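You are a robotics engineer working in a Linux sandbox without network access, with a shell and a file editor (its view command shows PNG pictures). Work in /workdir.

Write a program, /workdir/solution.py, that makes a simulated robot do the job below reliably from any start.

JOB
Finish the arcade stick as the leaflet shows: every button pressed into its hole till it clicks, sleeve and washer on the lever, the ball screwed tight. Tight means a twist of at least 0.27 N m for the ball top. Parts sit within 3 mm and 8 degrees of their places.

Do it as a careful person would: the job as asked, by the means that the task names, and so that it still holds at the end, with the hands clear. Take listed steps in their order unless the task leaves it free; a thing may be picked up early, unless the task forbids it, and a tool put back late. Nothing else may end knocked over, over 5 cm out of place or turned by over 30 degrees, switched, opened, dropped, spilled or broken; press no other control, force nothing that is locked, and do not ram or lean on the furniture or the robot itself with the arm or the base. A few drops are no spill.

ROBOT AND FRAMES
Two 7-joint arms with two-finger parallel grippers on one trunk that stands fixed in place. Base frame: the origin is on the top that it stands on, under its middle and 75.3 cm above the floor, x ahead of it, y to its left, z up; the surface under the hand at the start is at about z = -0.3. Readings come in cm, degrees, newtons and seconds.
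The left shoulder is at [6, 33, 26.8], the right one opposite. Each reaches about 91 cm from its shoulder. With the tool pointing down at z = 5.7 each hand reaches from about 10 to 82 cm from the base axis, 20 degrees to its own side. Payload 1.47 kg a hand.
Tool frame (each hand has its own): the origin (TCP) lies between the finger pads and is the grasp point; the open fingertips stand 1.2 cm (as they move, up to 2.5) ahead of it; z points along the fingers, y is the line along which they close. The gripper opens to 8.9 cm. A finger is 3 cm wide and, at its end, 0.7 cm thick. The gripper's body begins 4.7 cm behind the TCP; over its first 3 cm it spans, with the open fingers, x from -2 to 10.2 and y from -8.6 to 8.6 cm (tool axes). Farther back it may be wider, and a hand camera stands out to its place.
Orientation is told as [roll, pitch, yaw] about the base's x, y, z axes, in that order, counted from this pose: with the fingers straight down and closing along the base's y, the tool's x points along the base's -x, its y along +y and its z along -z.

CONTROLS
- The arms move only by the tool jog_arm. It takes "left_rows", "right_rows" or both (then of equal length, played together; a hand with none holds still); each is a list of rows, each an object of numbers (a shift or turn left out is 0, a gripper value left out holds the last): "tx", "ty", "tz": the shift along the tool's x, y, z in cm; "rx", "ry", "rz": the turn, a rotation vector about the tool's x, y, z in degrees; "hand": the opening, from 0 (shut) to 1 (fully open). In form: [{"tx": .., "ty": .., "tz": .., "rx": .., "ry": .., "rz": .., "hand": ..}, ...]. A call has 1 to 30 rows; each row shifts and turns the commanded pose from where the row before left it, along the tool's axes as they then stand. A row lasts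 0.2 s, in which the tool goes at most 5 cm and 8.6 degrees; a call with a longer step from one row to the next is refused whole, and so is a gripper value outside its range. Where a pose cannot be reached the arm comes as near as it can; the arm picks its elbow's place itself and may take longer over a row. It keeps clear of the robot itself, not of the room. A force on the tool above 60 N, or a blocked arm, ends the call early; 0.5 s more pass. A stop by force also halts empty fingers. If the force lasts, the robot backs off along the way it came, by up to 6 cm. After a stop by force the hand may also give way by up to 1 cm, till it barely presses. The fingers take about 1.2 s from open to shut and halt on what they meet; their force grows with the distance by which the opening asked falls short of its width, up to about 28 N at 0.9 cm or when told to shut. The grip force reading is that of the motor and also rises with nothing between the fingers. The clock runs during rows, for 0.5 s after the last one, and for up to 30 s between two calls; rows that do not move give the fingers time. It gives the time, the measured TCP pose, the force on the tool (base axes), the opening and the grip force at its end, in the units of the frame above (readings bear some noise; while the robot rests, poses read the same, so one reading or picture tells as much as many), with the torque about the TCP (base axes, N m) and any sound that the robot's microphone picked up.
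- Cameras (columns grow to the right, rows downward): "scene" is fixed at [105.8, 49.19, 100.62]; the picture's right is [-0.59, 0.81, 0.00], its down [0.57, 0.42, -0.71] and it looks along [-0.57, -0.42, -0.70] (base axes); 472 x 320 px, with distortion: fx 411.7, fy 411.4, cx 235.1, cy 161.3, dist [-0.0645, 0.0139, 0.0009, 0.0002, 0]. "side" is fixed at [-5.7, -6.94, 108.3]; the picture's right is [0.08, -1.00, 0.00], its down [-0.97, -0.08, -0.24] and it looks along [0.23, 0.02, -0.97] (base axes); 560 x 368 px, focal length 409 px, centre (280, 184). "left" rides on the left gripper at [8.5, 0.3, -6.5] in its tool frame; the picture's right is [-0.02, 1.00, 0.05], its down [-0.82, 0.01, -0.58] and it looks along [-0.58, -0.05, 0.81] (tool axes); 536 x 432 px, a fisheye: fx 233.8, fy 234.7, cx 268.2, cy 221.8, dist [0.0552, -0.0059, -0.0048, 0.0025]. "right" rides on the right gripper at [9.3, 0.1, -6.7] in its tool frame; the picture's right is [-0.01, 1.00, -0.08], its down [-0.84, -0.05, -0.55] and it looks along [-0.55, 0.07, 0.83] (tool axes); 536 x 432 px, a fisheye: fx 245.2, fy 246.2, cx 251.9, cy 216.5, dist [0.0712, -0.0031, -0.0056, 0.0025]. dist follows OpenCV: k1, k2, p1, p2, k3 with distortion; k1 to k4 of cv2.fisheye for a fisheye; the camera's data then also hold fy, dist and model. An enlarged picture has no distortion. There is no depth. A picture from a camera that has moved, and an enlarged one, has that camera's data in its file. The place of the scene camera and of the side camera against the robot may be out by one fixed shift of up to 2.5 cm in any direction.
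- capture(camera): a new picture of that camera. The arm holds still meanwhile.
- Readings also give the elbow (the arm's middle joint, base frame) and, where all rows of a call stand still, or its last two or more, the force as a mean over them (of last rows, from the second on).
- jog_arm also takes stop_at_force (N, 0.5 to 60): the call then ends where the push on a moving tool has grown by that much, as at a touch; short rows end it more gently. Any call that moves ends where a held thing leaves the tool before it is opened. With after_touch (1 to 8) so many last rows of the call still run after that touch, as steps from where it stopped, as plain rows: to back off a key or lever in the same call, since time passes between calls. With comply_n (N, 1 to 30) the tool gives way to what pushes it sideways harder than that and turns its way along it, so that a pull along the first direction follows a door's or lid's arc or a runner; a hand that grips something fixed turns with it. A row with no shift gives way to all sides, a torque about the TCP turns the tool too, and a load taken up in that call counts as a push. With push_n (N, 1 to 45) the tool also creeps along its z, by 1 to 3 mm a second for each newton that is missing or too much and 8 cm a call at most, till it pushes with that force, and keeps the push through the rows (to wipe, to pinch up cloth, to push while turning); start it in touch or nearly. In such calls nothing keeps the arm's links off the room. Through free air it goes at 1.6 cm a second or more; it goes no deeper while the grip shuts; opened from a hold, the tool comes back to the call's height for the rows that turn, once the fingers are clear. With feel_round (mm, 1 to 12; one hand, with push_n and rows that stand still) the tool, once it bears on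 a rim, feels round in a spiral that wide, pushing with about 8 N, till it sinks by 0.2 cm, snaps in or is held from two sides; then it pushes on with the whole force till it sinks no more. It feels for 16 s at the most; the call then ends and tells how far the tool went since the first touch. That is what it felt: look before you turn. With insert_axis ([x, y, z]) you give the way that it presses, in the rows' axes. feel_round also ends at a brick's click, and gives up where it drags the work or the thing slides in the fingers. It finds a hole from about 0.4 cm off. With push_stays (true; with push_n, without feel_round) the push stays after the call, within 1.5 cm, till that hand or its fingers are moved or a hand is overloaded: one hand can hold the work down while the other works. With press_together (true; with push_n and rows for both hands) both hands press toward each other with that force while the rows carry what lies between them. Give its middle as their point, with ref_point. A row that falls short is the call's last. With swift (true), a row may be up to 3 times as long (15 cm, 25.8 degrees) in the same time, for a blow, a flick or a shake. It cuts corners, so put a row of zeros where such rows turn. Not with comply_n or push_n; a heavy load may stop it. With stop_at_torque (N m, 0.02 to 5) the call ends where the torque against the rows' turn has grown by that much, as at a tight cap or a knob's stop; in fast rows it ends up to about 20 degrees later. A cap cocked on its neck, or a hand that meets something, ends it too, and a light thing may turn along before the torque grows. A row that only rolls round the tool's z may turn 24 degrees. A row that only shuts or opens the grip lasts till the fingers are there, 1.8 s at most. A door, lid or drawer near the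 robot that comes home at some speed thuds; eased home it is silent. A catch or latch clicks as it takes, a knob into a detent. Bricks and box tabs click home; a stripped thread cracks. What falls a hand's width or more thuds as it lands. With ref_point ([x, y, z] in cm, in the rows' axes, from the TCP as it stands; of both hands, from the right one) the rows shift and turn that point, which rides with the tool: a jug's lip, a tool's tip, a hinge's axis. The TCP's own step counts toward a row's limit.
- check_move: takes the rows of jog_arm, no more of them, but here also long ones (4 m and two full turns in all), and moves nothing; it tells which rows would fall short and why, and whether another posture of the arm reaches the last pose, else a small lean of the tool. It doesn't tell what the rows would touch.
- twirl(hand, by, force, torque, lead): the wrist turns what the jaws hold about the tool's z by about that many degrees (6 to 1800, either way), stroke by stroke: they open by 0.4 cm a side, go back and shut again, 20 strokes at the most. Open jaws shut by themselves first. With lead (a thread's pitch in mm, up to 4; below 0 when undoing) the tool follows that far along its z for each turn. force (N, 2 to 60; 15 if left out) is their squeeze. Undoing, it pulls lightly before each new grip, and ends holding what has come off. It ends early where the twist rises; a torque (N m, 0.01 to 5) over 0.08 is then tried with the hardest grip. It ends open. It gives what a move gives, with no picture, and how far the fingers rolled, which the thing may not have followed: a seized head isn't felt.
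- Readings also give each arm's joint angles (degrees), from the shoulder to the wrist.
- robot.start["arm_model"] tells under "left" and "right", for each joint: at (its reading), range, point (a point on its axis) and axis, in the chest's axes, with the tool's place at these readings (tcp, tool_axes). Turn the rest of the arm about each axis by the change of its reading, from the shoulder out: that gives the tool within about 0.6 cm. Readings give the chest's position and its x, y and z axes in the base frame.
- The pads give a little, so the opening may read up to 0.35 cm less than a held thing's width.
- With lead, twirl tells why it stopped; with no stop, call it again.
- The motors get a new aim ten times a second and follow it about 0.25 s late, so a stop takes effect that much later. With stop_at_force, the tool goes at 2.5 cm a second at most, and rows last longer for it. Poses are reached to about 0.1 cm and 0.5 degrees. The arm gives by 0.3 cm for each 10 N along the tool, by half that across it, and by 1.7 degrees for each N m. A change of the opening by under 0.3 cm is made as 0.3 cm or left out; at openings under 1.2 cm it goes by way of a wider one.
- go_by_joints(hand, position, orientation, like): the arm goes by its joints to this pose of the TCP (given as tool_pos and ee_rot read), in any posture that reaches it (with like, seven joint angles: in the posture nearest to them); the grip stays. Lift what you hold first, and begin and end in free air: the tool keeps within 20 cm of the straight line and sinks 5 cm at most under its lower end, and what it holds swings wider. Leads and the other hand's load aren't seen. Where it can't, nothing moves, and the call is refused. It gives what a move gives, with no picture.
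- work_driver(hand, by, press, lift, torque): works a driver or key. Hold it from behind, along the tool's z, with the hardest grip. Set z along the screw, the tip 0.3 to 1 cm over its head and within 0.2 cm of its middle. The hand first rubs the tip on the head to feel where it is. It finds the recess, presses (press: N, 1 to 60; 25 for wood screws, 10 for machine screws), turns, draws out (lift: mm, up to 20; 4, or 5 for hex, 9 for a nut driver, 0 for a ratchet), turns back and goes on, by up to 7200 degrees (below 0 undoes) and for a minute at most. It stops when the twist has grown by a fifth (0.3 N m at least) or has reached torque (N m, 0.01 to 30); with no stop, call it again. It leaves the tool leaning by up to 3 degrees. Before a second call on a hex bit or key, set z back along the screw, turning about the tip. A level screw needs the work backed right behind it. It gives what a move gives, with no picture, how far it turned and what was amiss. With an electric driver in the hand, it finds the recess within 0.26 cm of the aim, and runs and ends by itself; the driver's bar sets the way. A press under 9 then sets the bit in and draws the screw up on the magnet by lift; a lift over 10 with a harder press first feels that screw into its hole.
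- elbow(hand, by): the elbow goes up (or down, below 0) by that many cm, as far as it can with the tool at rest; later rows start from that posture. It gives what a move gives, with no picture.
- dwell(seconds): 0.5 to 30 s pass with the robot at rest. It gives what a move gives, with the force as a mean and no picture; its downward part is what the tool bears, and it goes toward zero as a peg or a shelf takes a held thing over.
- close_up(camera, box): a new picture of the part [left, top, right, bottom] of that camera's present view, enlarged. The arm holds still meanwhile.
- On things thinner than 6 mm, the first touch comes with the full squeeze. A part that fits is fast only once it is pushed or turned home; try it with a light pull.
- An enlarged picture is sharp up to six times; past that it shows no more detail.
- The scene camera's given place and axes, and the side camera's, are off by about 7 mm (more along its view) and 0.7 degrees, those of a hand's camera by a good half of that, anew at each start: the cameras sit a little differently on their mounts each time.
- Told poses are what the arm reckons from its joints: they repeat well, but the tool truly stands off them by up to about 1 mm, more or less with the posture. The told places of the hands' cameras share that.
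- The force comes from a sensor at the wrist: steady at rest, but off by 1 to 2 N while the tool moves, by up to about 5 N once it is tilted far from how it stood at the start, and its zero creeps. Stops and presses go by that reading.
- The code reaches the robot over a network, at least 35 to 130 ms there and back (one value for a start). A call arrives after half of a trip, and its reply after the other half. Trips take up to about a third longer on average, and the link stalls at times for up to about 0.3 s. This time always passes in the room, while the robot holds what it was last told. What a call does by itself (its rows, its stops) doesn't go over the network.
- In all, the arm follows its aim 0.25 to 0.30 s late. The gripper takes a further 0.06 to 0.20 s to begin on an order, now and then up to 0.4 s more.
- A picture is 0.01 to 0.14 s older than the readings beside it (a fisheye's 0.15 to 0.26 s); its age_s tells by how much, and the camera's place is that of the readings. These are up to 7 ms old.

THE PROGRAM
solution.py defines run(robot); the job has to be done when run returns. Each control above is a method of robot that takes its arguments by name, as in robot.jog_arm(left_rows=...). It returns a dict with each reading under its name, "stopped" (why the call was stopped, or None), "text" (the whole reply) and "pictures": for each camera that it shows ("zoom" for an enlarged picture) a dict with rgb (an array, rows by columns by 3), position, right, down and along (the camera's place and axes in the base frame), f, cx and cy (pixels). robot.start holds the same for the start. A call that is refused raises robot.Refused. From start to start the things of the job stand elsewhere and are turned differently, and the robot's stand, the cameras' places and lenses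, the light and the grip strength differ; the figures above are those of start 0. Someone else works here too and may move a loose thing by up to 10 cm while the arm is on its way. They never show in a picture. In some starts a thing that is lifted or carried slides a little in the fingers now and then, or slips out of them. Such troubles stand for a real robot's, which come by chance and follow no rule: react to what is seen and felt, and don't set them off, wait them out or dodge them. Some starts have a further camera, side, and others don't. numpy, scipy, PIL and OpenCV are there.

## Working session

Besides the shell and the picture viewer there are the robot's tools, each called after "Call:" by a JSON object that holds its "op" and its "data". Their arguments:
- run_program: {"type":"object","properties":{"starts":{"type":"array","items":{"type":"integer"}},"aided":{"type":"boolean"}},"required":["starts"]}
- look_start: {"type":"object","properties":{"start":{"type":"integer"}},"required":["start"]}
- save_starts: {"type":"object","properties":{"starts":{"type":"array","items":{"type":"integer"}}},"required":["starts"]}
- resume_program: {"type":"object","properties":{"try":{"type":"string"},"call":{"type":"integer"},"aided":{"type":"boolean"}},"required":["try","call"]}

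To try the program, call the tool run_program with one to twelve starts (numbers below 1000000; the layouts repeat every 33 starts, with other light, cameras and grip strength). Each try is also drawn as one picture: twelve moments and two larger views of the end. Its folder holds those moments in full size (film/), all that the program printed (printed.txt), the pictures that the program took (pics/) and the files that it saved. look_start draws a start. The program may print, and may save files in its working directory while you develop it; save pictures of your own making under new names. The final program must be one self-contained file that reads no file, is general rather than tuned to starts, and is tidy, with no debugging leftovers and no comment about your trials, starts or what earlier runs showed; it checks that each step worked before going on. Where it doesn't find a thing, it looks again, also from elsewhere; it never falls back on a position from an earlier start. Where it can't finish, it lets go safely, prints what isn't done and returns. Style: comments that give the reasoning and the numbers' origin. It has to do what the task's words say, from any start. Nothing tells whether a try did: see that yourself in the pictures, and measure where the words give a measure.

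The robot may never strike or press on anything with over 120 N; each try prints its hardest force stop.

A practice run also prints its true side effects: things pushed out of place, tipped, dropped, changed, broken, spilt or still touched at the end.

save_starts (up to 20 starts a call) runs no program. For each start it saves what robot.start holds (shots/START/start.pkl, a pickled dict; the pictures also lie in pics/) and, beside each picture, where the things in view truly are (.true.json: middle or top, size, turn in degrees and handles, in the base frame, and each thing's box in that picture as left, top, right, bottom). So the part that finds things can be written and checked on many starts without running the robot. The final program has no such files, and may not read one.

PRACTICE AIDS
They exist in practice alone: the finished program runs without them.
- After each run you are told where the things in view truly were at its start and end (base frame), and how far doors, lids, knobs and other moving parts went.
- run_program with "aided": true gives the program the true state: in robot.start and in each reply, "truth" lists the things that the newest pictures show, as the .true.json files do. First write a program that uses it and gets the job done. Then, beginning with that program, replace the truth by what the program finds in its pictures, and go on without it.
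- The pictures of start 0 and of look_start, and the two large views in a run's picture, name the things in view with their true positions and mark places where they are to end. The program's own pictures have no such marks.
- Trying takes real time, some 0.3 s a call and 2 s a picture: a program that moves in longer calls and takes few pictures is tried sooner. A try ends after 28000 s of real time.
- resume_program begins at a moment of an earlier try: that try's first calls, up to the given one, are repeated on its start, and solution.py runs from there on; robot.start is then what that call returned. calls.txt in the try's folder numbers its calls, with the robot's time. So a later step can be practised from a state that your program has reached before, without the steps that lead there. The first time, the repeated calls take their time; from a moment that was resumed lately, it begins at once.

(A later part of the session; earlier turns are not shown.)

```bash
cd /workdir && cat dev/src/f_bench.py dev/src/g_parts.py
```

```text
# ------------------------------------------------------------------------------------ the bench


def stereo(first, second):
    """Points in space from two views that differ by a shift.

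    Both are redrawn so that each row is a plane through the two eyes and each column an angle
    within it.  A point then lies in the same row of both, the farther apart the nearer it is.
    """
    step, span = 1 / 220, 112  # about a fisheye's pixel, in radians; enough for things 16 cm away
    shift = second.eye - first.eye
    columns, rows = np.arange(-1.15 - span * step, 1.15, step), np.arange(-1.25, 1.25, step)
    within, about = np.meshgrid(columns, rows)
    rays = np.dstack([np.cos(within) * np.sin(about), np.cos(within) * np.cos(about), np.sin(within)])
    rays = rays @ axes_from(shift, -UP).T
    images = [view.colours(view.eye + rays) for view in (first, second)]
    matcher = cv2.StereoSGBM_create(0, span, 5, P1=200, P2=1200, disp12MaxDiff=1, uniquenessRatio=15,
                                    speckleWindowSize=30, speckleRange=2)
    apart = matcher.compute(*(image.astype(np.uint8) for image in images)) / 16 * step
    slope = gradient(images[0])
    # Only an edge that crosses the rows tells its shift.
    good = (norm(slope.real) > np.maximum(1.3 * first.grain, 0.5 * norm(slope.imag))) & (apart > 10 * step)
    ranges = norm(shift) * np.cos(within - apart)[good] / np.sin(apart[good])
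    points = first.eye + ranges[:, None] * rays[good]
    return points[first.shows(points) & second.shows(points)]


def standing_points(pairs, table):
    """Points on whatever stands on the bench, on which several pairs of views agree."""
    clouds = [stereo(*pair) for pair in pairs]
    clouds = [cloud[cloud[:, 2] > table + 2] for cloud in clouds]
    points = np.vstack(clouds)
    votes = sum(cKDTree(cloud).query(points, distance_upper_bound=0.6)[0] < 1 for cloud in clouds)
    # Stray matches crowd just over the table, while few views reach up to the tall things.
    agreed = votes >= np.where(points[:, 2] > table + 8, 2, 3)
    return np.unique(np.round(points[agreed] * 2), axis=0) / 2


class Mat:
    """The mat under the case.  Its tan border is redder than its grey-green face."""

    def __init__(self, views, case):
        self.half = MAT_HALF * case.scale
        points, tangents = rectangle(0, self.half - 0.2, 0.3)
        turns = turn(np.arange(0, 180, 0.5)[:, None] * UP)
        plane = grid(np.append(case.middle[:2], case.foot), np.eye(3), (48, 48), 0.3)
        score, best, self.middle = match(
            views, plane, [(points @ t.T, tangents @ t.T, np.ones(len(points))) for t in turns],
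            lambda colours: 400 * np.log((colours[..., 0] + 20) / (colours[..., 1] + 20)))
        self.axes = turns[best]
        _log('mat', score, self.middle, best / 2)  #dev
        if score < 0.2:  # it scores about 0.6
            raise Trouble('the mat is not in sight')

    def solids(self):
        return [Box(self.middle - UP, self.axes, np.append(self.half, 1))]

    def inset(self, points):
        """How far the points lie inside the mat's edge."""
        return np.min(self.half - np.abs((points - self.middle) @ self.axes[:, :2]), axis=-1)


class Leaflet:
    """The leaflet on its sloping stand; x runs to the reader's right, y up the page."""

    def __init__(self, cloud, table, random):
        tall = cloud[cloud[:, 2] > table + 8]  # over the case and the other low things
        if len(tall) < 300:
            raise Trouble('the leaflet is not in sight')
        a, b, c = tall[random.integers(len(tall), size=(3, 500))]
        normals = unit(np.cross(b - a, c - a))
        members = np.abs(tall @ normals.T - dot(a, normals)) < 0.5
        sloping = (np.abs(normals[:, 2]) > 0.2) & (np.abs(normals[:, 2]) < 0.9)
        page = tall[members[:, np.argmax(members.sum(axis=0) * sloping)]]
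        for _ in range(3):
            middle = page.mean(axis=0)
            normal = np.linalg.svd(page - middle, full_matrices=False)[2][2]
            page = tall[np.abs((tall - middle) @ normal) < 0.7]
            page = page[cKDTree(page).query_ball_point(page, 5, return_length=True) > 60]
        self.axes = axes_from(normal * np.sign(normal[2]), UP)
        low, high = np.percentile((page - middle) @ self.axes[:, :2], [0.2, 99.8], axis=0)
        low[1] = (table - middle[2]) / self.axes[2, 1]
        self.middle, self.half = middle + self.axes[:, :2] @ (low + high) / 2, (high - low) / 2

    def solids(self):
        """The board, and the narrower prop behind it."""
        return [Box(self.middle - depth * self.axes[:, 2], self.axes, np.append(self.half - less, depth))
                for less, depth in ((0, 0.7), (4, 7))]

    def read_colours(self, views):
        """Each hole's colour in the drawing "from above", or None if that isn't found.

        The drawing shows the finished panel at about 0.4 of its size.
        """
        points, tangents, brighter = panel_outline(range(len(HOLES)))
        scales = np.arange(0.3, 0.5, 0.005)
        views = [view for view in views if angle(view.eye - self.middle, self.axes[:, 2]) < 60]
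        score, best, middle = match(views, grid(self.middle, self.axes, self.half, 0.08),
                                    [(scale * points, tangents, brighter) for scale in scales])
        _log('plan', score, scales[best], (middle - self.middle) @ self.axes, self.half)  #dev
        if score < 0.35:  # it scores 0.6 to 0.8, the other drawings under 0.25
            return None
        dots = [middle + scales[best] * circle(hole, 0.45, 8)[0] @ self.axes.T for hole in HOLES]
        return np.array([hue(views, [points] * len(views)) for points in dots])
# ------------------------------------------------------------------------------------ the parts


class Shape:
    """A kind of part.  All are round: profile is (radius, height) from the foot to the top.

    rings are edges within the silhouette: (radius, height, brighter side as for find_edges).
    waist is the height of its widest place, where the fingers take it.
    """

    def __init__(self, name, scale, profile, rings, waist):
        self.name, self.kind = name, name.split()[-1]
        self.two_way = len(profile) == 2  # a plain tube may go on with either end up
        self.radii, heights = np.transpose(profile) * scale
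        self.radius, self.height = self.radii.max(), heights[-1]
        self.heights = heights - self.height / 2
        self.waist = waist * scale - self.height / 2
        self.rings = [(r * scale, h * scale - self.height / 2, side) for r, h, side in rings]

    def depth(self, axis):
        """How far the lowest point lies under the middle."""
        cos = axis[..., 2, None]
        return np.max(self.radii * np.sqrt(np.abs(1 - cos * cos)) - self.heights * cos, axis=-1)

    def contains(self, points):
        bound = np.interp(points[..., 2], self.heights, self.radii, left=0, right=0)
        return norm(points[..., :2]) < bound - 0.004

    @functools.lru_cache(maxsize=4096)
    def outline(self, slant, distance):
        """Points, tangents and brighter sides, seen from slant degrees off the axis towards x."""
        eye, spacing = distance * turn([0, slant, 0]) @ UP, self.radius / 15 + 0.06
        hoops = [(r, h, 0) for r, h in zip(self.radii, self.heights)] + self.rings
        pieces = [(circle(h * 1.002 * UP, r, int(np.pi * r / spacing + 2) * 2), side)
                  for r, h, side in hoops]
        for (r0, h0), (r1, h1) in itertools.pairwise(zip(self.radii, self.heights)):
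            # Between two hoops, the silhouette is the line where the sight grazes the cone.
            cos = (r0 + (eye[2] - h0) * (r1 - r0) / (h1 - h0)) / max(eye[0], 1e-6)
            for sign in (1, -1) if abs(cos) < 1 else ():
                spoke, count = heading(sign * np.degrees(np.arccos(cos))), np.hypot(r1 - r0, h1 - h0) / spacing
                a, b = r0 * spoke + h0 * UP, r1 * spoke + h1 * UP
                points = np.linspace(a, b, 2 * round(count) + 1)[1::2]
                pieces.append(((points, np.broadcast_to(unit(b - a), points.shape)), 0))
        points, tangents, brighter = join((*piece, np.full(len(piece[0]), side)) for piece, side in pieces)
        sight, steps = unit(eye - points), np.arange(-3.625, 3.7, 0.05)
        inside = self.contains(points[:, None] + steps[:, None] * sight[:, None])
        shown = ~np.any(inside & ((steps > 0.1) | (brighter[:, None] == 0)), axis=1)
        outward = np.where(brighter[:, None] == 0, points, across(points, UP))
        tangents = tangents * np.sign(dot(np.cross(tangents, sight), outward))[:, None]
        return points[shown], tangents[shown], brighter[shown]

    def outline_from(self, sight, axis):
        """The outline round the part's middle, as an eye that far off sees it."""
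        slant = round(float(angle(sight, axis)))
        points, tangents, brighter = self.outline(slant, 1.5 ** round(np.log(norm(sight)) / np.log(1.5)))
        frame = axes_from(axis, np.cross(axis, sight) + 1e-9)
        return points @ frame.T, tangents @ frame.T, brighter


FLANGE_HEIGHT = 1.84  # from a button's foot to the underside of its flange
BALL_RADIUS, BALL_CENTRE = 1.665, 1.515  # the centre's height over the flat that has the thread


def kit_shapes(scale):
    def button(name, body, flange, cap):
        profile = [(body - 0.08, 0), (body, 0.15), (body, FLANGE_HEIGHT - 0.01),
                   (flange, FLANGE_HEIGHT), (flange, 1.98), (flange - 0.06, 2.05), (cap, 2.06),
                   (cap, 2.35), (cap - 0.18, 2.49), (cap / 2, 2.53), (0.1, 2.55)]
        return Shape(name, scale, profile, [(cap + 0.04, 2.065, 1)], 1.92)

    def tube(name, outer, inner, height, brighter):
        rings = [(inner, 0, brighter), (inner, height, brighter)]
        return Shape(name, scale, [(outer, 0), (outer, height)], rings, height / 2)

    globe = [(BALL_RADIUS * sin, BALL_CENTRE - BALL_RADIUS * cos)
             for cos, sin, _ in heading(np.linspace(24.5, 176, 15))]
    shapes = [button('small button', 1.10, 1.275, 0.89), button('large button', 1.38, 1.56, 1.17),
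              tube('sleeve', 0.61, 0.455, 2.24, 1), tube('washer', 1.79, 0.65, 0.15, -1),
              Shape('ball', scale, globe, [], BALL_CENTRE)]
    return {shape.name: shape for shape in shapes}


class Part:
    """A part's middle and the way that its top points."""

    def __init__(self, shape, middle, axis=UP):
        self.shape, self.middle, self.axis = shape, middle, axis
        self.score, self.colour = 0.0, None

    @property
    def tilt(self):
        return angle(self.axis, UP)

    @property
    def foot(self):
        return self.middle - self.shape.height / 2 * self.axis

    def solids(self):
        """Drums round the lower four fifths and round the rest, which may be narrower."""
        shape = self.shape
        top = shape.radii[shape.heights > 0.31 * shape.height].max()
        return [Drum(self.middle - 0.095 * shape.height * self.axis, self.axis, shape.radius, 0.81 * shape.height),
                Drum(self.middle, self.axis, top, shape.height)]

    def seen_colour(self, views):
        spots = [self.middle + 0.6 * self.shape.outline_from(view.eye - self.middle, self.axis)[0] for view in views]
        return hue(views, spots)

    def find_thread(self, views):
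        """Turns a ball's axis to its dark threaded hole, if that shows; True if so."""
        ways = directions(np.arange(0, 150, 3), 3)
        frames, centre = axes_along(ways), self.middle + self.shape.waist * self.axis
        # The hole is 10 degrees in radius; one ring of samples lies inside it and one outside.
        rings = [centre + self.shape.radius * rotate(frames[:, None], unit(circle(UP, r, 8)[0])) for r in (0.09, 0.3)]
        total = facing = 0
        for view in views:
            inside, outside = (view.colours(ring).max(axis=-1) for ring in rings)
            weight = (angle(ways, view.eye - centre) < 62) & view.shows(rings[1]).all(axis=1)
            total += weight * (1 - (inside.mean(axis=1) + 5) / (outside.min(axis=1) + 5))
            facing += weight
        darkness = total / (facing + 0.3)
        _log('thread', darkness.max(), ways[darkness.argmax()])  #dev
        if darkness.max() > 0.25:
            self.axis = -unit(np.maximum(darkness - 0.7 * darkness.max(), 0) @ ways)
            self.middle = centre - self.shape.waist * self.axis
        return darkness.max() > 0.25

    def fit(self, views, reaches, doubt=(0.5, 0.5, 0.5), tilt_doubt=15):
        """Fits the pose to the views.  The score is the share of the outline that lies on edges."""
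        drift, sideways = np.zeros(5), axes_along(self.axis)[:, :2]
        doubts = [*doubt, *[tilt_doubt if self.shape.rings else 0.01] * 2]
        for reach in reaches:
            equations = []
            for index, view in enumerate(views):
                spokes, tangents, brighter = self.shape.outline_from(view.eye - self.middle, self.axis)
                points = self.middle + spokes
                normals, offsets, weights = find_edges(view, points, tangents, reach, brighter)
                rows = np.hstack([normals, np.radians(np.cross(spokes, normals)) @ sideways])
                equations.append((rows, offsets, weights, view.shows(points), np.full(len(rows), index)))
            rows, offsets, weights, shown, source = join(equations)
            step = solve(rows, offsets, weights, reach / 3, doubts, drift)
            drift += step
            self.middle, self.axis = self.middle + step[:3], turn(sideways @ step[3:]) @ self.axis
        # Each view's place is off by up to a mm or two, so each may shift the outline a little.
        shares = []
        for own in (source == index for index in range(len(views))):
            left = (offsets - rows @ step)[own]
            left -= rows[own, :3] @ solve(rows[own, :3], left, weights[own], 0.05, [0.05] * 3)
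            shares.append(np.sum(weights[own] / (1 + (left / 0.04) ** 4)) / max(shown[own].sum(), 20))
        self.score = np.mean(np.sort(shares)[len(shares) // 4:])  # a quarter may be hidden
        return self.score


def edge_field(view, plane):
    """The edges on a plane: the direction, doubled so that sides don't matter, and 0 to 1 for size."""
    slope = gradient(view.colours(plane) @ OPPONENT.astype(np.float32))
    pixels = min(norm(plane[0, 1] - plane[0, 0]) * view.detail(plane.mean(axis=(0, 1))), 2)
    doubled = np.sum(slope * slope, axis=-1)
    return doubled / (np.abs(doubled) + (1.6 * view.grain * pixels) ** 2) * view.shows(plane)


def round_spots(views, middle, half, heights):
    """Places that have edges all round them in every view, best first, and their scores.

    Coloured parts score over 100, white ones 80, the sleeve 20 to 60.
    """
    step = 0.15
    offsets = grid(0, np.eye(3), (2.1, 2.1), step) @ (1, 1j, 0)
    places = np.array([grid(np.append(middle[:2], z), np.eye(3), half, 2 * step) for z in heights])
    total, seen = np.zeros(places.shape[:3] + (2,)), np.zeros(places.shape[:3] + (1,))
    level = np.mean(heights)
    for view in views:
        row, column = np.nonzero(view.shows(places[len(heights) // 2, ::4, ::4]))
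        if len(row) < 9:
            continue
        window = np.s_[:, 4 * row.min():4 * row.max() + 2, 4 * column.min():4 * column.max() + 2]
        low, high = places[window][0, 0, 0, :2], places[window][0, -1, -1, :2]
        plane = grid(np.append((low + high) / 2, level), np.eye(3), (high - low) / 2 + 2.5, step)
        field, answers = edge_field(view, plane), []
        for inner, outer in ((0.4, 1.2), (1.1, 1.9)):
            # Round a part the edges face its middle.  A straight edge does so in part, but unlike
            # them it has a mean direction, which is taken off.
            ring = ((np.abs(offsets) > inner) & (np.abs(offsets) < outer)) / (np.abs(offsets) + step)
            facing = fftconvolve(field, ring * np.exp(-2j * np.angle(offsets)), 'same').real
            answers.append(facing - 0.5 * np.abs(fftconvolve(field, ring, 'same')))
        rays = places[window] - view.eye
        onto = view.eye + rays * (level - view.eye[2]) / rays[..., 2:]
        shown = view.shows(places[window])[..., None]
        total[window] += shown * sample(np.dstack(answers), (onto - plane[0, 0])[..., :2] / step)
        seen[window] += shown
    score = np.max(total / (seen + 0.5), axis=-1)
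    best = score.max(axis=0)
    row, column = np.nonzero((best == ndimage.maximum_filter(best, 7)) & (best > 10))
    order = np.argsort(-best[row, column])
    return places[score.argmax(axis=0)[row, column], row, column][order], best[row, column][order]


def directions(tilts, apart):
    """Unit vectors at these tilts from the vertical, about so many degrees apart."""
    rings = [(tilt, max(round(360 * np.sin(tilt) / apart), 1)) for tilt in np.radians(tilts)]
    return np.vstack([circle(np.cos(tilt) * UP, np.sin(tilt), count)[0] for tilt, count in rings])


class Spot:
    """The edges round one place in several views, to try poses of parts against."""
    STEP, HALF = 0.08, 56  # in cm and in pixels: room for the largest part at the farthest shift

    def __init__(self, views, place):
        self.views, self.place = views, place
        self.frames = [axes_along(place - view.eye) for view in views]
        planes = [grid(place, frame, [self.STEP * self.HALF] * 2, self.STEP) for frame in self.frames]
        self.fields = [blur(edge_field(*pair), 1.2).astype(np.complex64).ravel() for pair in zip(views, planes)]

    def guesses(self, shape, axes, levels, count):
        """The best poses near the place among those with these axes, resting on these levels."""
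        shifts = np.vstack([grid((level - self.place[2]) * UP, np.eye(3), (1, 1), 0.2).reshape(-1, 3)
                            for level in levels])
        scores, stride = np.zeros((len(axes), len(shifts))), (1, 2 * self.HALF + 1)
        for view, frame, field in zip(self.views, self.frames, self.fields):
            moves = np.round(shifts @ frame[:, :2] / self.STEP + self.HALF).astype(int) @ stride
            for score, axis, depth in zip(scores, axes, shape.depth(axes)):
                spokes, tangents, _ = shape.outline_from(view.eye - self.place, axis)
                pixels = np.round((spokes + depth * UP) @ frame[:, :2] / self.STEP).astype(int) @ stride
                wanted = -np.exp(-2j * np.angle(tangents @ frame @ (1, 1j, 0))).astype(np.complex64)
                score += (field.take(moves[:, None] + pixels, mode='clip') @ wanted).real / len(pixels)
        return [Part(shape, self.place + shifts[scores[i].argmax()] + shape.depth(axes[i]) * UP, axes[i])
                for i in np.argsort(-scores.max(axis=1))[:count]]
```

```bash
cd /workdir && cat dev/src/h_room.py dev/src/i_survey.py; cat dev/build.py dev/hooks.py
```

```text
# ------------------------------------------------------------------------------------ free space

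HEADROOM = 29  # the leaflet, 27 high, is the tallest thing on the bench


class Box:
    def __init__(self, middle, axes, half):
        self.middle, self.axes, self.half = np.array(middle), axes, np.array(half)

    def distance(self, points):
        over = np.abs((points - self.middle) @ self.axes) - self.half
        return norm(np.maximum(over, 0)) + np.minimum(over.max(axis=-1), 0)


class Drum:
    def __init__(self, middle, axis, radius, height):
        self.middle, self.axis, self.half = np.array(middle), axis, np.array([radius, height / 2])

    def distance(self, points):
        offset = points - self.middle
        along = offset @ self.axis
        out = np.sqrt(np.maximum(np.einsum('...i,...i', offset, offset) - along * along, 0))
        a, b = out - self.half[0], np.abs(along) - self.half[1]
        return np.hypot(np.maximum(a, 0), np.maximum(b, 0)) + np.minimum(np.maximum(a, b), 0)


class Room:
    """What stands in the arms' way, and ways round it."""

    def __init__(self, arms):
        self.arms = arms
        self.table = 0.0
        # The robot's own stand: a pole between the arms and a plate under each.
        self.fixtures = [Drum((-3, 0, 50), UP, 3.5, 100), Drum((2, 0, 4), UP, 7, 10)]
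        self.fixtures += [Box(arm.shoulder * (1, 1, 0) - UP, np.eye(3), (8.3, 8.3, 1)) for arm in arms]
        self.things = []   # whatever has solids(): the mat, the case, the leaflet and the parts
        self.clutter = None  # points on everything else, once the bench has been seen
        self.random = np.random.default_rng(0)

    def distance(self, points, skip=()):
        """How far the points are from the nearest thing; exact up to 10 cm."""
        nearest = points[..., 2] - self.table
        low, high = points.reshape(-1, 3).min(axis=0), points.reshape(-1, 3).max(axis=0)
        solids = [s for thing in self.things if thing not in skip for s in thing.solids()]
        for solid in self.fixtures + solids:
            if norm(solid.middle - np.clip(solid.middle, low, high)) < norm(solid.half) + 10:
                nearest = np.minimum(nearest, solid.distance(points))
        if self.clutter is not None and self.clutter not in skip:
            nearest = np.minimum(nearest, self.clutter.query(points, distance_upper_bound=10)[0])
        return nearest

    def gaps(self, arm, joints, hand, skip=()):
        """For each posture: the gap of each ball of the hand, and the least gap of the arm."""
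        position, axes = arm.forward(joints)
        links = arm.arm_balls(joints)
        middles = np.concatenate([position[:, None] + rotate(axes[:, None], hand[:, :3]), links], 1)
        radii, count = np.append(hand[:, 3], ARM_BALLS[:, 4]), len(hand)
        gaps = np.full(middles.shape[:2], 10.0)
        for some in (slice(count), slice(count + COLUMN, None)):
            gaps[:, some] = self.distance(middles[:, some], skip) - radii[some]
        if self.clutter is None:
            gaps[:, :count] = np.minimum(gaps, middles[..., 2] - radii - HEADROOM)[:, :count]
        # The robot stops short of itself, so 1.5 cm more is kept from its own parts.
        link = np.append(np.full(count, 7), ARM_BALLS[:, 0])
        others = [(link >= 3, ball[:3], ball[3]) for other in self.arms if other is not arm
                  for ball in other.balls() if ball[3] > 1.35]
        own = [(link >= max(ball[0] + 3, 5), links[:, i, None], ball[4])
               for i, ball in enumerate(ARM_BALLS) if ball[0] <= 4]
        for some, middle, radius in others + own:
            apart = norm(middles[:, some] - middle) - radii[some] - radius - 1.5
            gaps[:, some] = np.minimum(gaps[:, some], apart)
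        # The robot picks the elbow's place itself, so the arm's links are given 1 cm of doubt.
        return gaps[:, :count], gaps[:, count:].min(axis=1) - 1

    def gap(self, arm, joints, opening=None):
        """The least gap of the arm, the hand and its load in each posture."""
        hand = np.vstack([arm.hand_balls(arm.opening if opening is None else opening), arm.load])
        of_hand, of_arm = self.gaps(arm, joints, hand)
        return np.minimum(of_hand.min(axis=1), of_arm)

    def waypoints(self, arm, start, goal):
        """Postures to go by: over both ends and between them, and some scattered round those."""
        position, axes = arm.forward(np.linspace(start, goal, 5))
        rises = np.array([3, 7, 13, 21, 31])[:, None, None] * UP
        position = (position + rises).reshape(-1, 3)
        axes = np.tile(axes, (len(rises), 1, 1))
        level = axes_from(-UP, axes[..., 1])
        scatter = self.random.normal(0, (8, 8, 2), (2,) + position.shape)
        joints, slack = arm.inverse(np.vstack([position, *(position + scatter)]),
                                    np.vstack([axes, axes, level]))
        joints = joints[slack > 8]
        return joints[self.gap(arm, joints) > 1] if len(joints) else joints

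    def route(self, arm, goal):
        """The postures to pass, each straight in the joints from the last, or None."""
        start = arm.joints
        ends = np.array([start, goal])
        end_places, end_gaps = arm.forward(ends)[0], self.gap(arm, ends)

        def free(a, b):
            joints = np.linspace(a, b, int(np.max(np.abs(b - a) / (2, 2, 3, 2, 4, 4, 7))) + 2)
            # 2 cm is kept from everything, except that the ends may lie in tighter spots.
            away = norm(arm.forward(joints)[0][:, None] - end_places)
            wanted = np.minimum((end_gaps - 0.2 + 0.15 * away).min(axis=1), 2)
            return np.all(self.gap(arm, joints) >= wanted)

        if free(start, goal):
            return [goal]
        nodes = np.vstack([ends, self.waypoints(arm, start, goal)])
        cost = np.abs((nodes[:, None] - nodes) * (1, 1, 1, 1, 1, 1, 0.5)).max(axis=2) + 15
        if len(arm.load):  # what is carried low has no far way to fall
            height = arm.forward(nodes)[0][:, 2] - self.table
            cost *= np.maximum(height[:, None] + height, 1)
        cost[0, 1] = cost[1, 0] = 0
        checked = set()
        while True:  # take the cheapest path, strike out its first blocked leg, and try again
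            towards = dijkstra(cost, indices=1, return_predecessors=True)[1]
            if towards[0] < 0:
                return None
            path = [0]
            while path[-1] != 1:
                a, b = path[-1], towards[path[-1]]
                if (a, b) not in checked and not free(nodes[a], nodes[b]):
                    cost[a, b] = cost[b, a] = 0
                    break
                checked.add((a, b))
                path.append(b)
            else:
                return list(nodes[path[1:]])

    def travel(self, arm, goal):
        """Takes the arm to a posture: by its joints when empty, along rows with a load."""
        route = self.route(arm, goal) or self.route(arm, goal)
        if route is None:
            raise Trouble(f'no free way for the {arm.name} arm')
        poses, start = [], arm.joints
        for posture in route:
            far = np.abs(posture - start).max() > 12
            if poses or len(arm.load) or not (far and arm.swing(posture)):
                position, axes = arm.forward(np.linspace(start, posture, 50))
                length = norm(np.diff(position, axis=0)).max() / ROW_SHIFT
                twist = norm(turn_vector(axes[:-1].transpose(0, 2, 1) @ axes[1:])).max() / ROW_TURN
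                steps = np.linspace(start, posture, int(50 * max(length, twist)) + 2)[1:]
                poses += zip(*arm.forward(steps))
            start = posture
        arm.follow(poses or [arm.forward(goal)])

    def park(self, arm):
        """Folds an arm up, high and to its own side, out of the other's way and view."""
        out = heading(65.0 * arm.side)
        position = arm.shoulder * (1, 1, 0) + 30 * out + (HEADROOM + 13) * UP
        if norm(arm.position - position) > 2:
            joints = arm.inverse(position, axes_from(-UP, np.cross(out, UP)))[0]
            self.travel(arm, joints)

    def make_way(self, arm):
        for other in self.arms:
            if other is not arm:
                self.park(other)
# ------------------------------------------------------------------------------------ looking

KIT = {'small button': 4, 'large button': 8, 'sleeve': 1, 'washer': 1, 'ball': 1}
# Where each hand's camera stands to see its half of the bench.  Places count from the case, away
# from the robot and to the hand's side: (eye, what it looks at, heading of the picture's width).
# Calibration needs the differing headings and leans.
STATIONS = [((-16, 6), (-6, 2), 0), ((-12, 22), (-3, 12), 90), ((0, 31), (0, 21), 270),
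            ((20, 25), (17, 23), 180), ((21, 7), (10, 3), 180)]
GOOD_FIT = 0.5  # rightly posed outlines score 0.6 to 0.9, wrong ones under 0.45


class Bench:
    """What is known of the bench, and the looking that finds it out."""

    def __init__(self, robot):
        readings = dict(robot.start)
        self.robot = robot
        self.arms = [Arm(robot, name, readings) for name in ('left', 'right')]
        self.room, self.case = Room(self.arms), Case()
        self.mat = self.leaflet = self.shapes = self.colours = None

    @property
    def parts(self):
        return [thing for thing in self.room.things if isinstance(thing, Part)]

    def look(self, arm, place=None, radius=None):
        """A picture from where the hand is: whole, or enlarged round a place."""
        picture = None
        if place is not None:
            camera = Camera(arm)
            rim = circle(0, radius, 12)[0]
            pixels = camera.project(place + np.vstack([rim, 2.5 * unit(rim) @ camera.rows]))
            low, high = np.clip([pixels.min(axis=0), pixels.max(axis=0)], 0, camera.size).astype(int)
            if min(high - low) > 12:
                box = [*low.tolist(), *high.tolist()]
                picture = self.robot.close_up(camera=arm.name, box=box)['pictures']['zoom']
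        if picture is None:
            picture = self.robot.capture(camera=arm.name)['pictures'][arm.name]
        return View(arm, picture, np.vstack([each.balls() for each in self.arms]))

    def stand(self, arm, eye, target, width=None, shift=np.zeros(3)):
        """Brings the camera to eye, or as near as it can, looking at target; False if it can't.

        The picture's width gets the given heading, and there is room for a shift from there.
        """
        self.room.make_way(arm)
        out, headings = across(eye - arm.shoulder, UP), np.arange(0, 360, 15.0)
        for give in range(0, 26, 5):
            place = eye + unit(out) * (np.clip(norm(out), 22 + give, 76 - give) - norm(out))
            place[2] = max(eye[2], min(eye[2] + give, 47))
            axes = axes_from(target - place, heading(headings)) @ axes_from(arm.gaze, heading(90)).T
            position, free = place - axes @ arm.eye, True
            for end in (position + shift, position):
                joints, slack = arm.inverse(end, axes)
                free = free & (slack > 12) & (self.room.gap(arm, joints) > 2)
            if width is None:
                effort = np.abs(joints - arm.joints).max(axis=1)
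            else:
                effort = angle(heading(headings), heading(width))
            if free.any():
                self.room.travel(arm, joints[free][effort[free].argmin()])
                return True
        return False

    def tiles(self, arm, middles):
        """Enlarged pictures of those patches of the table that the camera sees steeply."""
        camera = Camera(arm)
        mask = camera.open_pixels(arm.balls())
        return [self.look(arm, middle, 13.5) for middle in middles
                if angle(camera.eye - middle, UP) < 39 and sample(mask, camera.project(middle)) > 0]

    def nearest_arm(self, place):
        return min(self.arms, key=lambda arm: abs(norm(across(place - arm.shoulder, UP)) - 40))

    def find_case(self, first=()):
        """Looks down from high up, from one place after another, till the case shows."""
        for x, y in (*first, (45, 0), (45, 25), (45, -25), (65, 0), (25, 0), (25, 55), (25, -55)):
            below = np.array([x, y, 0.0])
            arm = self.nearest_arm(below)
            if self.stand(arm, below + 55 * UP, below):
                view = self.look(arm)
                if self.case.search([view], view.eye, (50, 50)):
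                    return arm
        raise Trouble('the case is not in sight')

    def tour(self, twist):
        """Takes both cameras round the stations; returns stereo pairs and enlarged views."""
        middle = self.case.middle * (1, 1, 0)
        outward = angle_about(UP, heading(0), middle) + twist
        frame = turn(outward * UP)[:, :2]
        middles = [middle + frame @ (a, b) for a in (-20, 0, 20) for b in (-33, -11, 11, 33)]
        pairs, views = [], []
        for arm in self.arms:
            for count, (eye, target, width) in enumerate(STATIONS):
                eye, target = (middle + frame @ np.multiply(p, (1, arm.side)) for p in (eye, target))
                shift = 8 * heading(outward + 45 + 90 * count)
                if self.stand(arm, eye - shift / 2 + 48 * UP, target, outward + width, shift):
                    first = self.look(arm)
                    if first.shows(self.case.at(HOLES)).mean() > 0.7:
                        views.append(self.look(arm, self.case.middle, 14.5))
                    arm.glide(arm.position + shift)
                    pairs.append((first, self.look(arm)))
                    views += self.tiles(arm, middles)
        return pairs, views

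    def survey(self):
        """Finds the case, the mat, the leaflet and the parts, and calibrates the cameras."""
        for arm in self.arms:
            arm.glide(np.append(arm.position[:2], max(arm.position[2], HEADROOM + 11)))
            if arm.opening < FULL_OPENING - 1:
                arm.set_opening(FULL_OPENING)
        for twist in (0, 45, 90):  # a further tour is turned, to see the bench from elsewhere
            try:
                self.find_case()
                return self.understand(*self.tour(twist))
            except Trouble as trouble:
                _log('TROUBLE', trouble)  #dev
                last = trouble
        raise last

    def understand(self, pairs, views):
        room, case = self.room, self.case
        of_case = [view for view in views if view.shows(case.at(HOLES)).mean() > 0.5]
        if len({view.arm for view in of_case}) < 2:
            raise Trouble('the case did not show to both cameras')
        score = case.fit(of_case, (1.2, 1, 0.6, 0.3, 0.15, 0.1), (2, 2, 1, 5, 0.05), self.arms)
        _log('calibrated', len(of_case), score, case.middle, case.scale, *[a.lens_fix for a in self.arms])  #dev
        if score < GOOD_FIT:
            raise Trouble('the views of the case do not agree')
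        wide = [view for pair in pairs for view in pair]
        for view in wide + views:
            view.correct(view.arm.lens_fix)
        room.table = case.foot - MAT_THICKNESS * case.scale
        cloud = standing_points(pairs, room.table)
        self.mat, self.leaflet = Mat(wide + views, case), Leaflet(cloud, room.table, room.random)
        self.colours = self.leaflet.read_colours(views)
        if self.colours is None:
            raise Trouble('the leaflet could not be read')
        self.shapes = kit_shapes(case.scale)
        room.things, room.clutter = [self.mat, case, self.leaflet], None
        wanted = [self.shapes[name] for name, count in KIT.items() for _ in range(count)]
        found, pegs = self.find_parts(views, case.middle, 52, wanted)
        room.things += found
        # Matching spreads a thing's points up to 1.5 cm round it.  What is left is clutter, and
        # is taken to be solid right down to the table.
        cloud = np.vstack([cloud[room.distance(cloud) > 1.7], pegs])
        columns = [cloud - drop * UP for drop in np.arange(0, HEADROOM, 1.5)]
        room.clutter = cKDTree(np.vstack([c[c[:, 2] > room.table] for c in columns]))

    def views_of(self, views, place):
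        """Up to eight of the sharpest views that have a free sight of the place."""
        def in_sight(view):
            line = place + np.arange(2, 30)[:, None] * unit(view.eye - place)
            return all(thing.solids()[0].distance(line).min() > 0.3 for thing in (self.case, self.leaflet))

        views = [view for view in views if view.shows(circle(place, 1.5, 8)[0]).mean() > 0.7 and in_sight(view)]
        return sorted(views, key=lambda view: -view.detail(place))[:8]

    def levels(self, place):
        """The heights that something at this place may rest on."""
        on_case, on_mat = self.case.inset(place), self.mat.inset(place)
        return ([self.case.middle[2]] * bool(on_case > -1) + [self.room.table] * bool(on_mat < 1 > on_case)
                + [self.case.foot] * bool(on_mat > -1.5 and on_case < 1))

    def best_pose(self, spot, shape, effort):
        """The best-fitting pose of a shape at a spot: upright, at effort 1 lying, at 2 any."""
        levels = self.levels(spot.place)
        if shape.kind == 'washer' or effort == 2:  # the washer comes on a peg; others may lean on things
            levels = [*levels, *(max(levels) + np.array([0.55, 1.15]))]
        if effort == 0 or shape.kind == 'ball':
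            axes = directions([0], 10)
        elif effort == 1:  # lying on its flange and foot, a button points up by 6 degrees
            axes = directions([{'button': 84, 'sleeve': 90, 'washer': 20}[shape.kind]], 10)
        else:
            axes = directions(np.arange(0, 91 if shape.two_way else 181, 15), 15)
        guesses = spot.guesses(shape, axes, levels, 1 + 2 * effort)
        return max(guesses, key=lambda part: part.fit(spot.views, (0.3, 0.2, 0.15)))

    def find_parts(self, views, middle, half, wanted):
        """Looks for parts of the wanted shapes, away from the parts that are known.

        Returns them, and the tops of the other small things on the mat, which are its pegs.
        """
        def clear_of(parts, place):
            return all(norm(across(place - part.middle, UP)) > part.shape.radius + 0.5 for part in parts)

        spots, rises = [], np.array([0.6, 1.3, 2.0, 2.8])
        for level, on_case in ((self.room.table, False), (self.case.middle[2] - 0.5, True)):
            area = (self.case.middle, (15, 15)) if on_case else (middle, (half, half))
            spots += [(score, place) for place, score in zip(*round_spots(views, *area, level + rises))
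                      if (self.case.inset(place) > 0) == on_case and clear_of(self.parts, place)
                      and self.leaflet.solids()[0].distance(place) > 0.2]
        spots = [(score, place, self.views_of(views, place)) for score, place in sorted(spots, key=lambda s: -s[0])[:110]]
        spots = [(score, Spot(seen, place)) for score, place, seen in spots if len(seen) > 1]
        seated = [self.case.seated(*item) for item in self.case.filled.items()]
        found, wanted = [], list(wanted)
        for effort in range(3):
            fits = []
            for shape in dict.fromkeys(wanted):
                # Only the sleeve is faint enough to be among the weak spots.
                chosen = [spot for _, spot in spots if clear_of(found, spot.place)]
                chosen = chosen[:(100, 100, 25)[effort] if shape.kind == 'sleeve' else (50, 30, 20)[effort]]
                fits += [(self.best_pose(spot, shape, effort), spot) for spot in chosen]
            for part, spot in sorted(fits, key=lambda fit: -fit[0].score):
                apart = all(norm(part.middle - other.middle) > 1.5 for other in found + seated + self.parts)
                if part.score > GOOD_FIT and part.shape in wanted and apart:
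                    part.colour = part.seen_colour(spot.views)
                    if part.shape.kind == 'ball':
                        part.find_thread(spot.views)
                    found.append(part)
                    wanted.remove(part.shape)
                    _log('found', effort, part.shape.name, part.middle, part.tilt, part.score, part.colour)  #dev
                elif part.score > 0.36 and apart: _log('   not', effort, part.shape.name, part.middle, part.tilt, part.score)  #dev
        pegs = [np.append(spot.place[:2], self.case.foot + 1.3) for score, spot in spots
                if score > 20 and self.mat.inset(spot.place) > 1.5 and self.case.inset(spot.place) < -1.5
                and all(norm(spot.place - part.middle) > part.shape.radius + 1.3 for part in found)]
        return found, np.reshape(pegs, (-1, 3))

    def search(self, shape, near, colour=None):
        """Finds a part that isn't where it was thought: close by, farther out, then anywhere."""
        near = np.append(near[:2], self.room.table)
        for half, twist in ((15, 0), (32, 60), (52, 0), (52, 90)):
            if half < 50:
                arm, views = self.nearest_arm(near), []
                middles = [near] if half < 20 else grid(near, np.eye(3), (20, 20), 20).reshape(-1, 3)
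                for way in heading(twist + np.array([0, 120, 240])):
                    if self.stand(arm, near + 12 * way + (20 + half) * UP, near):
                        views += self.tiles(arm, middles)
            else:
                near, views = self.case.middle, self.tour(twist)[1]
            for part in self.find_parts(views, near, half, [shape])[0]:
                self.room.things.append(part)
                return part
        raise Trouble(f'the {shape.name} is not in sight')
import sys,glob,re
def source(final=False,extra=None):
    s='\n\n'.join(open(f).read() for f in sorted(glob.glob('/workdir/dev/src/*.py')))
    if extra: s+='\n\n'+open(extra).read()
    if final: s=''.join(l for l in s.splitlines(True) if not l.rstrip().endswith('#dev'))
    return s
if __name__=='__main__':
    final='final' in sys.argv; extra=[a for a in sys.argv[1:] if a.endswith('.py')]
    s=source(final,extra[0] if extra else None)
    if not final: s+=open('/workdir/dev/hooks.py').read()
    compile(s,'solution.py','exec'); open('/workdir/solution.py','w').write(s); print(s.count('\n'),'lines')


# ---- dev hooks
import pickle as _pk, time as _tm, traceback as _tb
_run = run
_LOG = open('log.txt', 'w')
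def _log(*a):
    print('[%d]' % len(_Rec.calls), *[np.round(x, 2).tolist() if isinstance(x, (np.ndarray, float, np.floating)) else x for x in a], file=_LOG, flush=True)
class _Rec:
    calls = []; truth = {}
    def __init__(s, robot):
        s._r = robot; s.start = robot.start; s.Refused = robot.Refused; s._f = open('rec.pkl', 'wb')
        _pk.dump({k: v for k, v in robot.start.items() if k != 'pictures'}, s._f); _Rec.truth = robot.start.get('truth')
    def __getattr__(s, name):
        def call(**k):
            t = _tm.time(); where = [f.name for f in _tb.extract_stack()[-9:-1]]
            try: r = getattr(s._r, name)(**k)
            except s.Refused as e:
                _Rec.calls.append(name); _pk.dump((name, k, str(e), 0, where), s._f); _log('REFUSED', name, str(e)[:150]); raise
            _Rec.calls.append(name)
            d = dict(r); d['pictures'] = {c: dict(p, rgb=cv2.imencode('.png', p['rgb'], [cv2.IMWRITE_PNG_COMPRESSION, 1])[1]) for c, p in r.get('pictures', {}).items()}
            _pk.dump((name, k, d, _tm.time() - t, where), s._f); s._f.flush()
            if r.get('truth'): _Rec.truth = r['truth']
            extra = [l for l in r['text'].split('\n') if any(w in l for w in ('heard', 'out of reach', 'left the', 'slid'))]
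            if extra or (r.get('stopped') and 'as was asked' not in r['stopped']): _log('  <', name, r.get('time_s'), r.get('stopped'), extra)
            return r
        return call
def run(robot):
    t = _tm.time(); c = _tm.process_time()
    try: _run(_Rec(robot))
    except Exception: _log(_tb.format_exc()); print('CRASH', _tb.format_exc()[-300:])
    _log('real', _tm.time() - t, 'cpu', _tm.process_time() - c)
```

```bash
cd /workdir && cat dev/lib.py dev/t_parts.py dev/exp_survey.py dev/truth.py dev/mont.py; ls runs shots | head -80; cat shots/0/pics/000_scene.true.json | head -c 2500
```

```text
import sys,time,pickle,glob,os; sys.path.insert(0,'/workdir/dev')
import build,linecache
from truth import load; from mont import mont
def module(extra=None):
    src=build.source(extra=extra); fn='/tmp/sol_%d.py'%os.getpid(); linecache.cache[fn]=(len(src),None,src.splitlines(True),fn); return compile(src,fn,'exec')
exec(module(os.environ.get('EXTRA')))
np.set_printoptions(precision=2,suppress=True,linewidth=170)
VERB=[True]
def _log(*a):
    if VERB[0]: print(*[np.round(x,2).tolist() if isinstance(x,(np.ndarray,float,np.floating)) else x for x in a])
class Mock:
    class Refused(Exception): pass
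    def __init__(s,i):
        s.start,T=load(i); s.start['truth']=T; s.st=dict(s.start); s.A={n:Arm(s,n,s.st) for n in('left','right')}; s.n=[]
    def capture(s,camera): return s.start
    def close_up(s,camera,box): s.n.append('z'); return None
    def put(s,n,q):
        p,R=s.A[n].forward(q); s.st[n+'_tool_pos']=p; s.st[n+'_ee_rot']=Rotation.from_matrix(R@FINGERS_DOWN).as_euler('xyz',degrees=True); s.st[n+'_joint angles']=q
        return dict(s.st,stopped=None,text='')
    def go_by_joints(s,hand,position,orientation,like): s.n.append('g'); return s.put(hand,np.array(like))
    def jog_arm(s,**k):
        n='left' if 'left_rows' in k else 'right'; a=s.A[n]; p,R=a.position,a.axes; s.n.append('j')
        for w in k[n+'_rows']:
            p=p+R@[w.get(x,0) for x in('tx','ty','tz')]; R=R@turn([w.get(x,0) for x in('rx','ry','rz')])
            if 'hand' in w: s.st[n+'_grip_width']=w['hand']*8.9
        return s.put(n,a.inverse(p,R)[0])
def records(d):
    f=open(d+'/rec.pkl','rb'); start=pickle.load(f); L=[]
    try:
        while True: L.append(pickle.load(f))
    except (EOFError,pickle.UnpicklingError): pass
    return start,L
def decode(r): return dict(r,pictures={c:dict(p,rgb=cv2.imdecode(p['rgb'],1)) for c,p in r['pictures'].items()})
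def rundir(n): return sorted(glob.glob(f'/workdir/runs/*_start{n}'))[-1] if not os.path.isdir(str(n)) else n
def recorded(d,keep=lambda i:True):
    start,L=records(rundir(d)); st=dict(start)
    class R:
        def capture(s,camera): return decode([l for l in L if l[0]=='capture' and l[1]['camera']==camera][0][2])
    R.start=start; A={n:Arm(R(),n,st) for n in('left','right')}; V=[]
    for i,(name,k,r,dt,where) in enumerate(L):
        if isinstance(r,str): continue
        if name in('capture','close_up'):
            if i<2 or not keep(i+1): continue
            v=View(A[k['camera']],list(decode(r)['pictures'].values())[0],np.vstack([a.balls() for a in A.values()])); v.call=i+1; v.truth=r.get('truth'); v.where=where; v.tool=v.arm.position,v.arm.axes,v.arm.opening; V.append(v)
        else: st.update(r)
    return start,list(A.values()),V
def bgr(v,gain=1): return np.clip(v.image[...,::-1]/16.*gain,0,255).astype('u1').copy()
def dots(im,uv,col=(0,255,0),r=1,k=1):
    for u in uv.reshape(-1,2):
        if np.abs(u).max()<5000: cv2.circle(im,(int(((u[0]+.5)*k-.5)*16),int(((u[1]+.5)*k-.5)*16)),int(r*16),col,-1,cv2.LINE_AA,4)
    return im
def kind(t):
    n=t['name']; return 'small' if 'small' in n else 'large' if 'large' in n else 'sleeve' if 'sleeve' in n else 'washer' if 'washer' in n else 'ball' if 'ball' in n else 'case'
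def crop(v,p,parts=(),half=2.6,px=200,gain=1.2):
    fr=axes_from(p-v.eye,-UP+1e-3); st=2*half/px; g=grid(p,fr,(half,half),st); im=np.clip(v.colours(g)[...,::-1]*gain,0,255).astype('u1').copy(); im[~v.shows(g),1]//=2
    for q in parts:
        P=q.middle+q.shape.outline_from(v.eye-q.middle,q.axis)[0]; r=(P-v.eye)@fr; dots(im,r[:,:2]/r[:,2:]*norm(p-v.eye)/st+g.shape[0]//2,(255,255,0),.8)
    return im
from lib import *
def bench(n):
    s,A,V=recorded(n); V=[v for v in V if 'survey' in v.where or 'picture' in v.where]; b=Bench.__new__(Bench); b.arms=A; b.room=Room(A); b.case=Case(); F=[v for v in V if v.bend is not None]
    k=0
    while not b.case.search(F[k:k+1],F[k].eye,(50,50)): k+=1
    F=F[k+1:]; Z=[v for v in V if v.bend is None]; b.understand(list(zip(F[::2],F[1::2])),Z); return s,b,F,Z
if __name__=='__main__':
  import lib
  for n in sys.argv[1:]:
    lines=[]; lib._log=lambda *a: lines.append(a); t=time.time(); s,b,F,Z=bench(n); T=[t for t in (s.get('truth') or load(int(n)%33)[1]) if kind(t)!='case']
    print(n,'time',round(time.time()-t),[(a[0],round(float(a[2] if a[0]=='calibrated' else a[1]),2)) for a in lines if a[0] in('calibrated','mat','plan','thread')],len(b.parts),'clutter',b.room.clutter.n); o=[]
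    for t in T:
        q=min(b.parts,key=lambda q:norm(q.middle-t['centre'])); e=norm(q.middle-t['centre']); o.append('%s%.2f'%(kind(t)[:2],q.score))
        if e>.3 or kind(t) not in q.shape.name or abs(q.tilt-t['tilt'])>4: print('   OFF',t['name'],t['centre'],t['tilt'],q.shape.name,q.middle,round(q.tilt))
    print('  ',*o); print('   not:',[(a[1],a[2][:6],a[3].round().astype(int).tolist(),round(float(a[5]),2)) for a in sorted([a for a in lines if a[0]=='   not'],key=lambda a:-a[5])[:4]])
class Job:
    def __init__(self, robot):
        self.robot = robot
        readings = dict(robot.start)
        self.arms = [Arm(robot, name, readings) for name in ('left', 'right')]
        self.room = Room(self.arms)

    def picture(self, arm, points=None):
        balls = np.vstack([each.balls() for each in self.arms])
        if points is None:
            return self.robot.capture(camera=arm.name)
        camera = Camera(arm)
        pixels = camera.project(points)
        low, high = np.clip([pixels.min(axis=0), pixels.max(axis=0)], 0, camera.size)
        if min(high - low) < 8:
            return None
        return self.robot.close_up(camera=arm.name, box=[int(v) for v in (*low, *high)])

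    def stand(self, arm, eye, target, wide, shift=None):
        out = across(eye - arm.shoulder, UP)
        for reach in (0, 5, 10, 15, 20, 25):
            place = eye + unit(out) * (np.clip(norm(out), 22 + reach, 76 - reach) - norm(out))
            axes = axes_from(target - place, heading(wide + np.array([0, 15, -15, 30, -30., 45, -45, 60, -60]))) @ turn([0, 12, 0])
            position = place - axes @ arm.eye
            joints, slack = arm.inverse(position, axes)
            ok = (slack > 8) & (self.room.gap(arm, joints) > 2)
            if shift is not None:
                j2, s2 = arm.inverse(position + shift, axes)
                ok &= (s2 > 8) & (self.room.gap(arm, j2) > 2) & (np.abs(j2 - joints).max(axis=1) < 45)
            if ok.any():
                self.room.make_way(arm)
                self.room.travel(arm, joints[ok][0])
                return True
        _log('no station', eye)

def run(robot):
    job = Job(robot)
    for arm in job.arms:
        arm.glide(arm.position * (1, 1, 0) + 40 * UP)
    for arm in sorted(job.arms, key=lambda a: -a.side * a.position[1]):
        job.room.park(arm)
    arm = job.arms[0]
    for eye in ((45, 0, 56),):
        job.stand(arm, np.array(eye), np.array(eye) * (1, 1, 0), -90.)
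        job.picture(arm)
    case = np.array([t for t in robot.start['truth'] if 'case' in t['name']][0]['centre'])
    out = unit(across(case, UP)); side = np.cross(UP, out); wide = angle_about(UP, heading(0), side)
    ring = heading(np.arange(18., 360, 36))
    middle = case * (1, 1, 0)
    eyes = middle + 17 * ring[:, :1] * out + 28 * ring[:, 1:2] * side + 47 * UP
    cells = [middle + a * out + b * side for a in (-20, 0, 20) for b in (-33, -11, 11, 33)]
    square = np.array([a * out + b * side + c * UP for a in (-11, 11) for b in (-12, 12) for c in (0, 3)])
    for k, eye in enumerate(eyes):
        arm = job.arms[k // 5]
        shift = 8 * heading(wide + 45. + 90 * (k % 2))
        job.room.make_way(arm)
        target = middle + 0.4 * dot(eye - middle, side) * side + 0.3 * dot(eye - middle, out) * out
        if not job.stand(arm, eye - shift / 2, target, wide + 180 * ((k % 5) not in (1, 2)), shift): continue
        job.picture(arm)
        job.picture(arm, case + 14.5 * heading(np.arange(0., 360, 45)))
        arm.glide(arm.position + shift)
        job.picture(arm)
        camera = Camera(arm); mask = camera.open_pixels(arm.balls())
        for cell in cells:
            if angle(camera.eye - cell, UP) < 39 and sample(mask, camera.project(cell)) > 0:
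                job.picture(arm, cell + square)
    job.room.park(arm)
import json,glob,pickle,numpy as np
def load(i):
    s=pickle.load(open(f'/workdir/shots/{i}/start.pkl','rb'))
    T={}
    for c in s['pictures']:
        t=json.load(open(f'/workdir/shots/{i}/pics/000_{c}.true.json'))
        for th in t['things']: T[(th['name'],tuple(th['centre']))]=th
    return s,list(T.values())
import cv2,numpy as np,sys
def mont(ims,cols=3,w=590,out='/workdir/dev/m.png',labels=None):
    ims=[cv2.imread(a) if isinstance(a,str) else a for a in ims]
    ims=[cv2.resize(a,(w,int(round(a.shape[0]*w/a.shape[1]))),interpolation=cv2.INTER_CUBIC if w>a.shape[1] else cv2.INTER_AREA) for a in ims]
    h=max(a.shape[0] for a in ims)
    ims=[np.pad(a,((0,h-a.shape[0]),(0,0),(0,0))) for a in ims]
    if labels:
        for a,l in zip(ims,labels): cv2.putText(a,str(l),(3,14),cv2.FONT_HERSHEY_SIMPLEX,0.45,(0,0,0),3); cv2.putText(a,str(l),(3,14),cv2.FONT_HERSHEY_SIMPLEX,0.45,(0,255,255),1)
    while len(ims)%cols: ims.append(np.zeros_like(ims[0]))
    cv2.imwrite(out,np.vstack([np.hstack(ims[i:i+cols]) for i in range(0,len(ims),cols)]))
if __name__=='__main__':
    mont(sys.argv[3:],int(sys.argv[1]),int(sys.argv[2]),labels=[a.split('/')[-1] for a in sys.argv[3:]])
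runs:
003_start5
004_start5
005_start3
006_start3
007_start3
008_start3
009_start1025
009_start32
010_start17
011_start38
011_start41
012_start33
012_start38
012_start41
012_start55
012_start57
012_start61

shots:
0
1
10
11
12
13
14
15
16
17
18
19
2
20
21
22
23
24
25
26
27
28
29
3
30
31
32
4
5
6
7
8
9
{"time_s": 0.0, "things": [{"name": "arcade stick case", "centre": [32.8, -3.0, 4.6], "size": [25.0, 17.2, 7.8], "yaw": -78.0, "tilt": 0, "foot_top_z": [0.7, 8.5], "box": [191, 150, 285, 218]}, {"name": "shaft sleeve", "centre": [23.5, -34.8, 1.8], "size": [1.2, 1.2, 2.3], "yaw": 27.0, "tilt": 0, "foot_top_z": [0.7, 3.0], "box": [181, 129, 186, 135]}, {"name": "dust washer", "centre": [44.5, -24.7, 1.9], "size": [3.6, 3.6, 0.2], "yaw": -92.0, "tilt": 0, "foot_top_z": [1.8, 2.0], "box": [158, 173, 170, 181]}, {"name": "large red pushbutton", "centre": [50.5, 29.9, 1.0], "size": [3.1, 3.1, 2.7], "yaw": 127.0, "tilt": 0, "foot_top_z": [-0.3, 2.3], "box": [294, 274, 307, 288]}, {"name": "large yellow pushbutton", "centre": [30.4, -20.2, 2.0], "size": [3.1, 3.1, 2.7], "yaw": 62.0, "tilt": 0, "foot_top_z": [0.7, 3.3], "box": [197, 154, 207, 164]}, {"name": "large green pushbutton", "centre": [13.0, -11.1, 1.0], "size": [3.1, 3.1, 2.7], "yaw": 99.0, "tilt": 0, "foot_top_z": [-0.3, 2.3], "box": [249, 139, 258, 149]}, {"name": "large blue pushbutton", "centre": [44.7, -16.6, 2.0], "size": [3.1, 3.1, 2.7], "yaw": -43.0, "tilt": 0, "foot_top_z": [0.7, 3.3], "box": [177, 183, 187, 194]}, {"name": "large blue pushbutton", "centre": [46.3, 36.4, 1.0], "size": [3.1, 3.1, 2.7], "yaw": -44.0, "tilt": 0, "foot_top_z": [-0.3, 2.3], "box": [323, 275, 336, 289]}, {"name": "large red pushbutton", "centre": [34.6, -35.6, 2.0], "size": [3.1, 3.1, 2.7], "yaw": -144.0, "tilt": 0, "foot_top_z": [0.7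, 3.3], "box": [156, 143, 166, 152]}, {"name": "large yellow pushbutton", "centre": [13.5, -22.2, 1.0], "size": [3.1, 3.1, 2.7], "yaw": -4.0, "tilt": 0, "foot_top_z": [-0.3, 2.3], "box": [223, 128, 232, 137]}, {"name": "large green pushbutton", "centre": [41.7, 23.6, 2.0], "size": [3.1, 3.1, 2.7], "yaw": 140.0, "tilt": 0, "foot_top_z": [0.7, 3.3], "box": [291, 238, 303, 251]}, {"name": "small white pushbutton", "centre": [19.5, 28.1, 2.0], "size": [2.6, 2.6, 2.7], "yaw": -47.0, "tilt": 0, "foot_top_z": [0.7, 3.3], "box": [342, 198, 351, 208]}, {"name": "small orange pushbutton", "centre": [33.0, -23.5, 2.0], "size": [2.6, 2.6, 2.7], "yaw": 57.0, "tilt": 0, "foot_top_z": [0.7, 3.3], "box": [186, 155, 194, 164]}, {"name": "small orange pushbutton", "centre": [51.7, -36.1, 1.0], "size": [2.6, 2.6, 2.7], "yaw": 12.0, "tilt": 0, "foot_top_z": [-0.3, 2.3], "box": [120, 172, 128, 182]}, {"name": "small white pushbutton", "centre": [24.7, 23.0, 2.0], "size": [2.6, 2.6, 2.7], "yaw": -45.0, "tilt":
```

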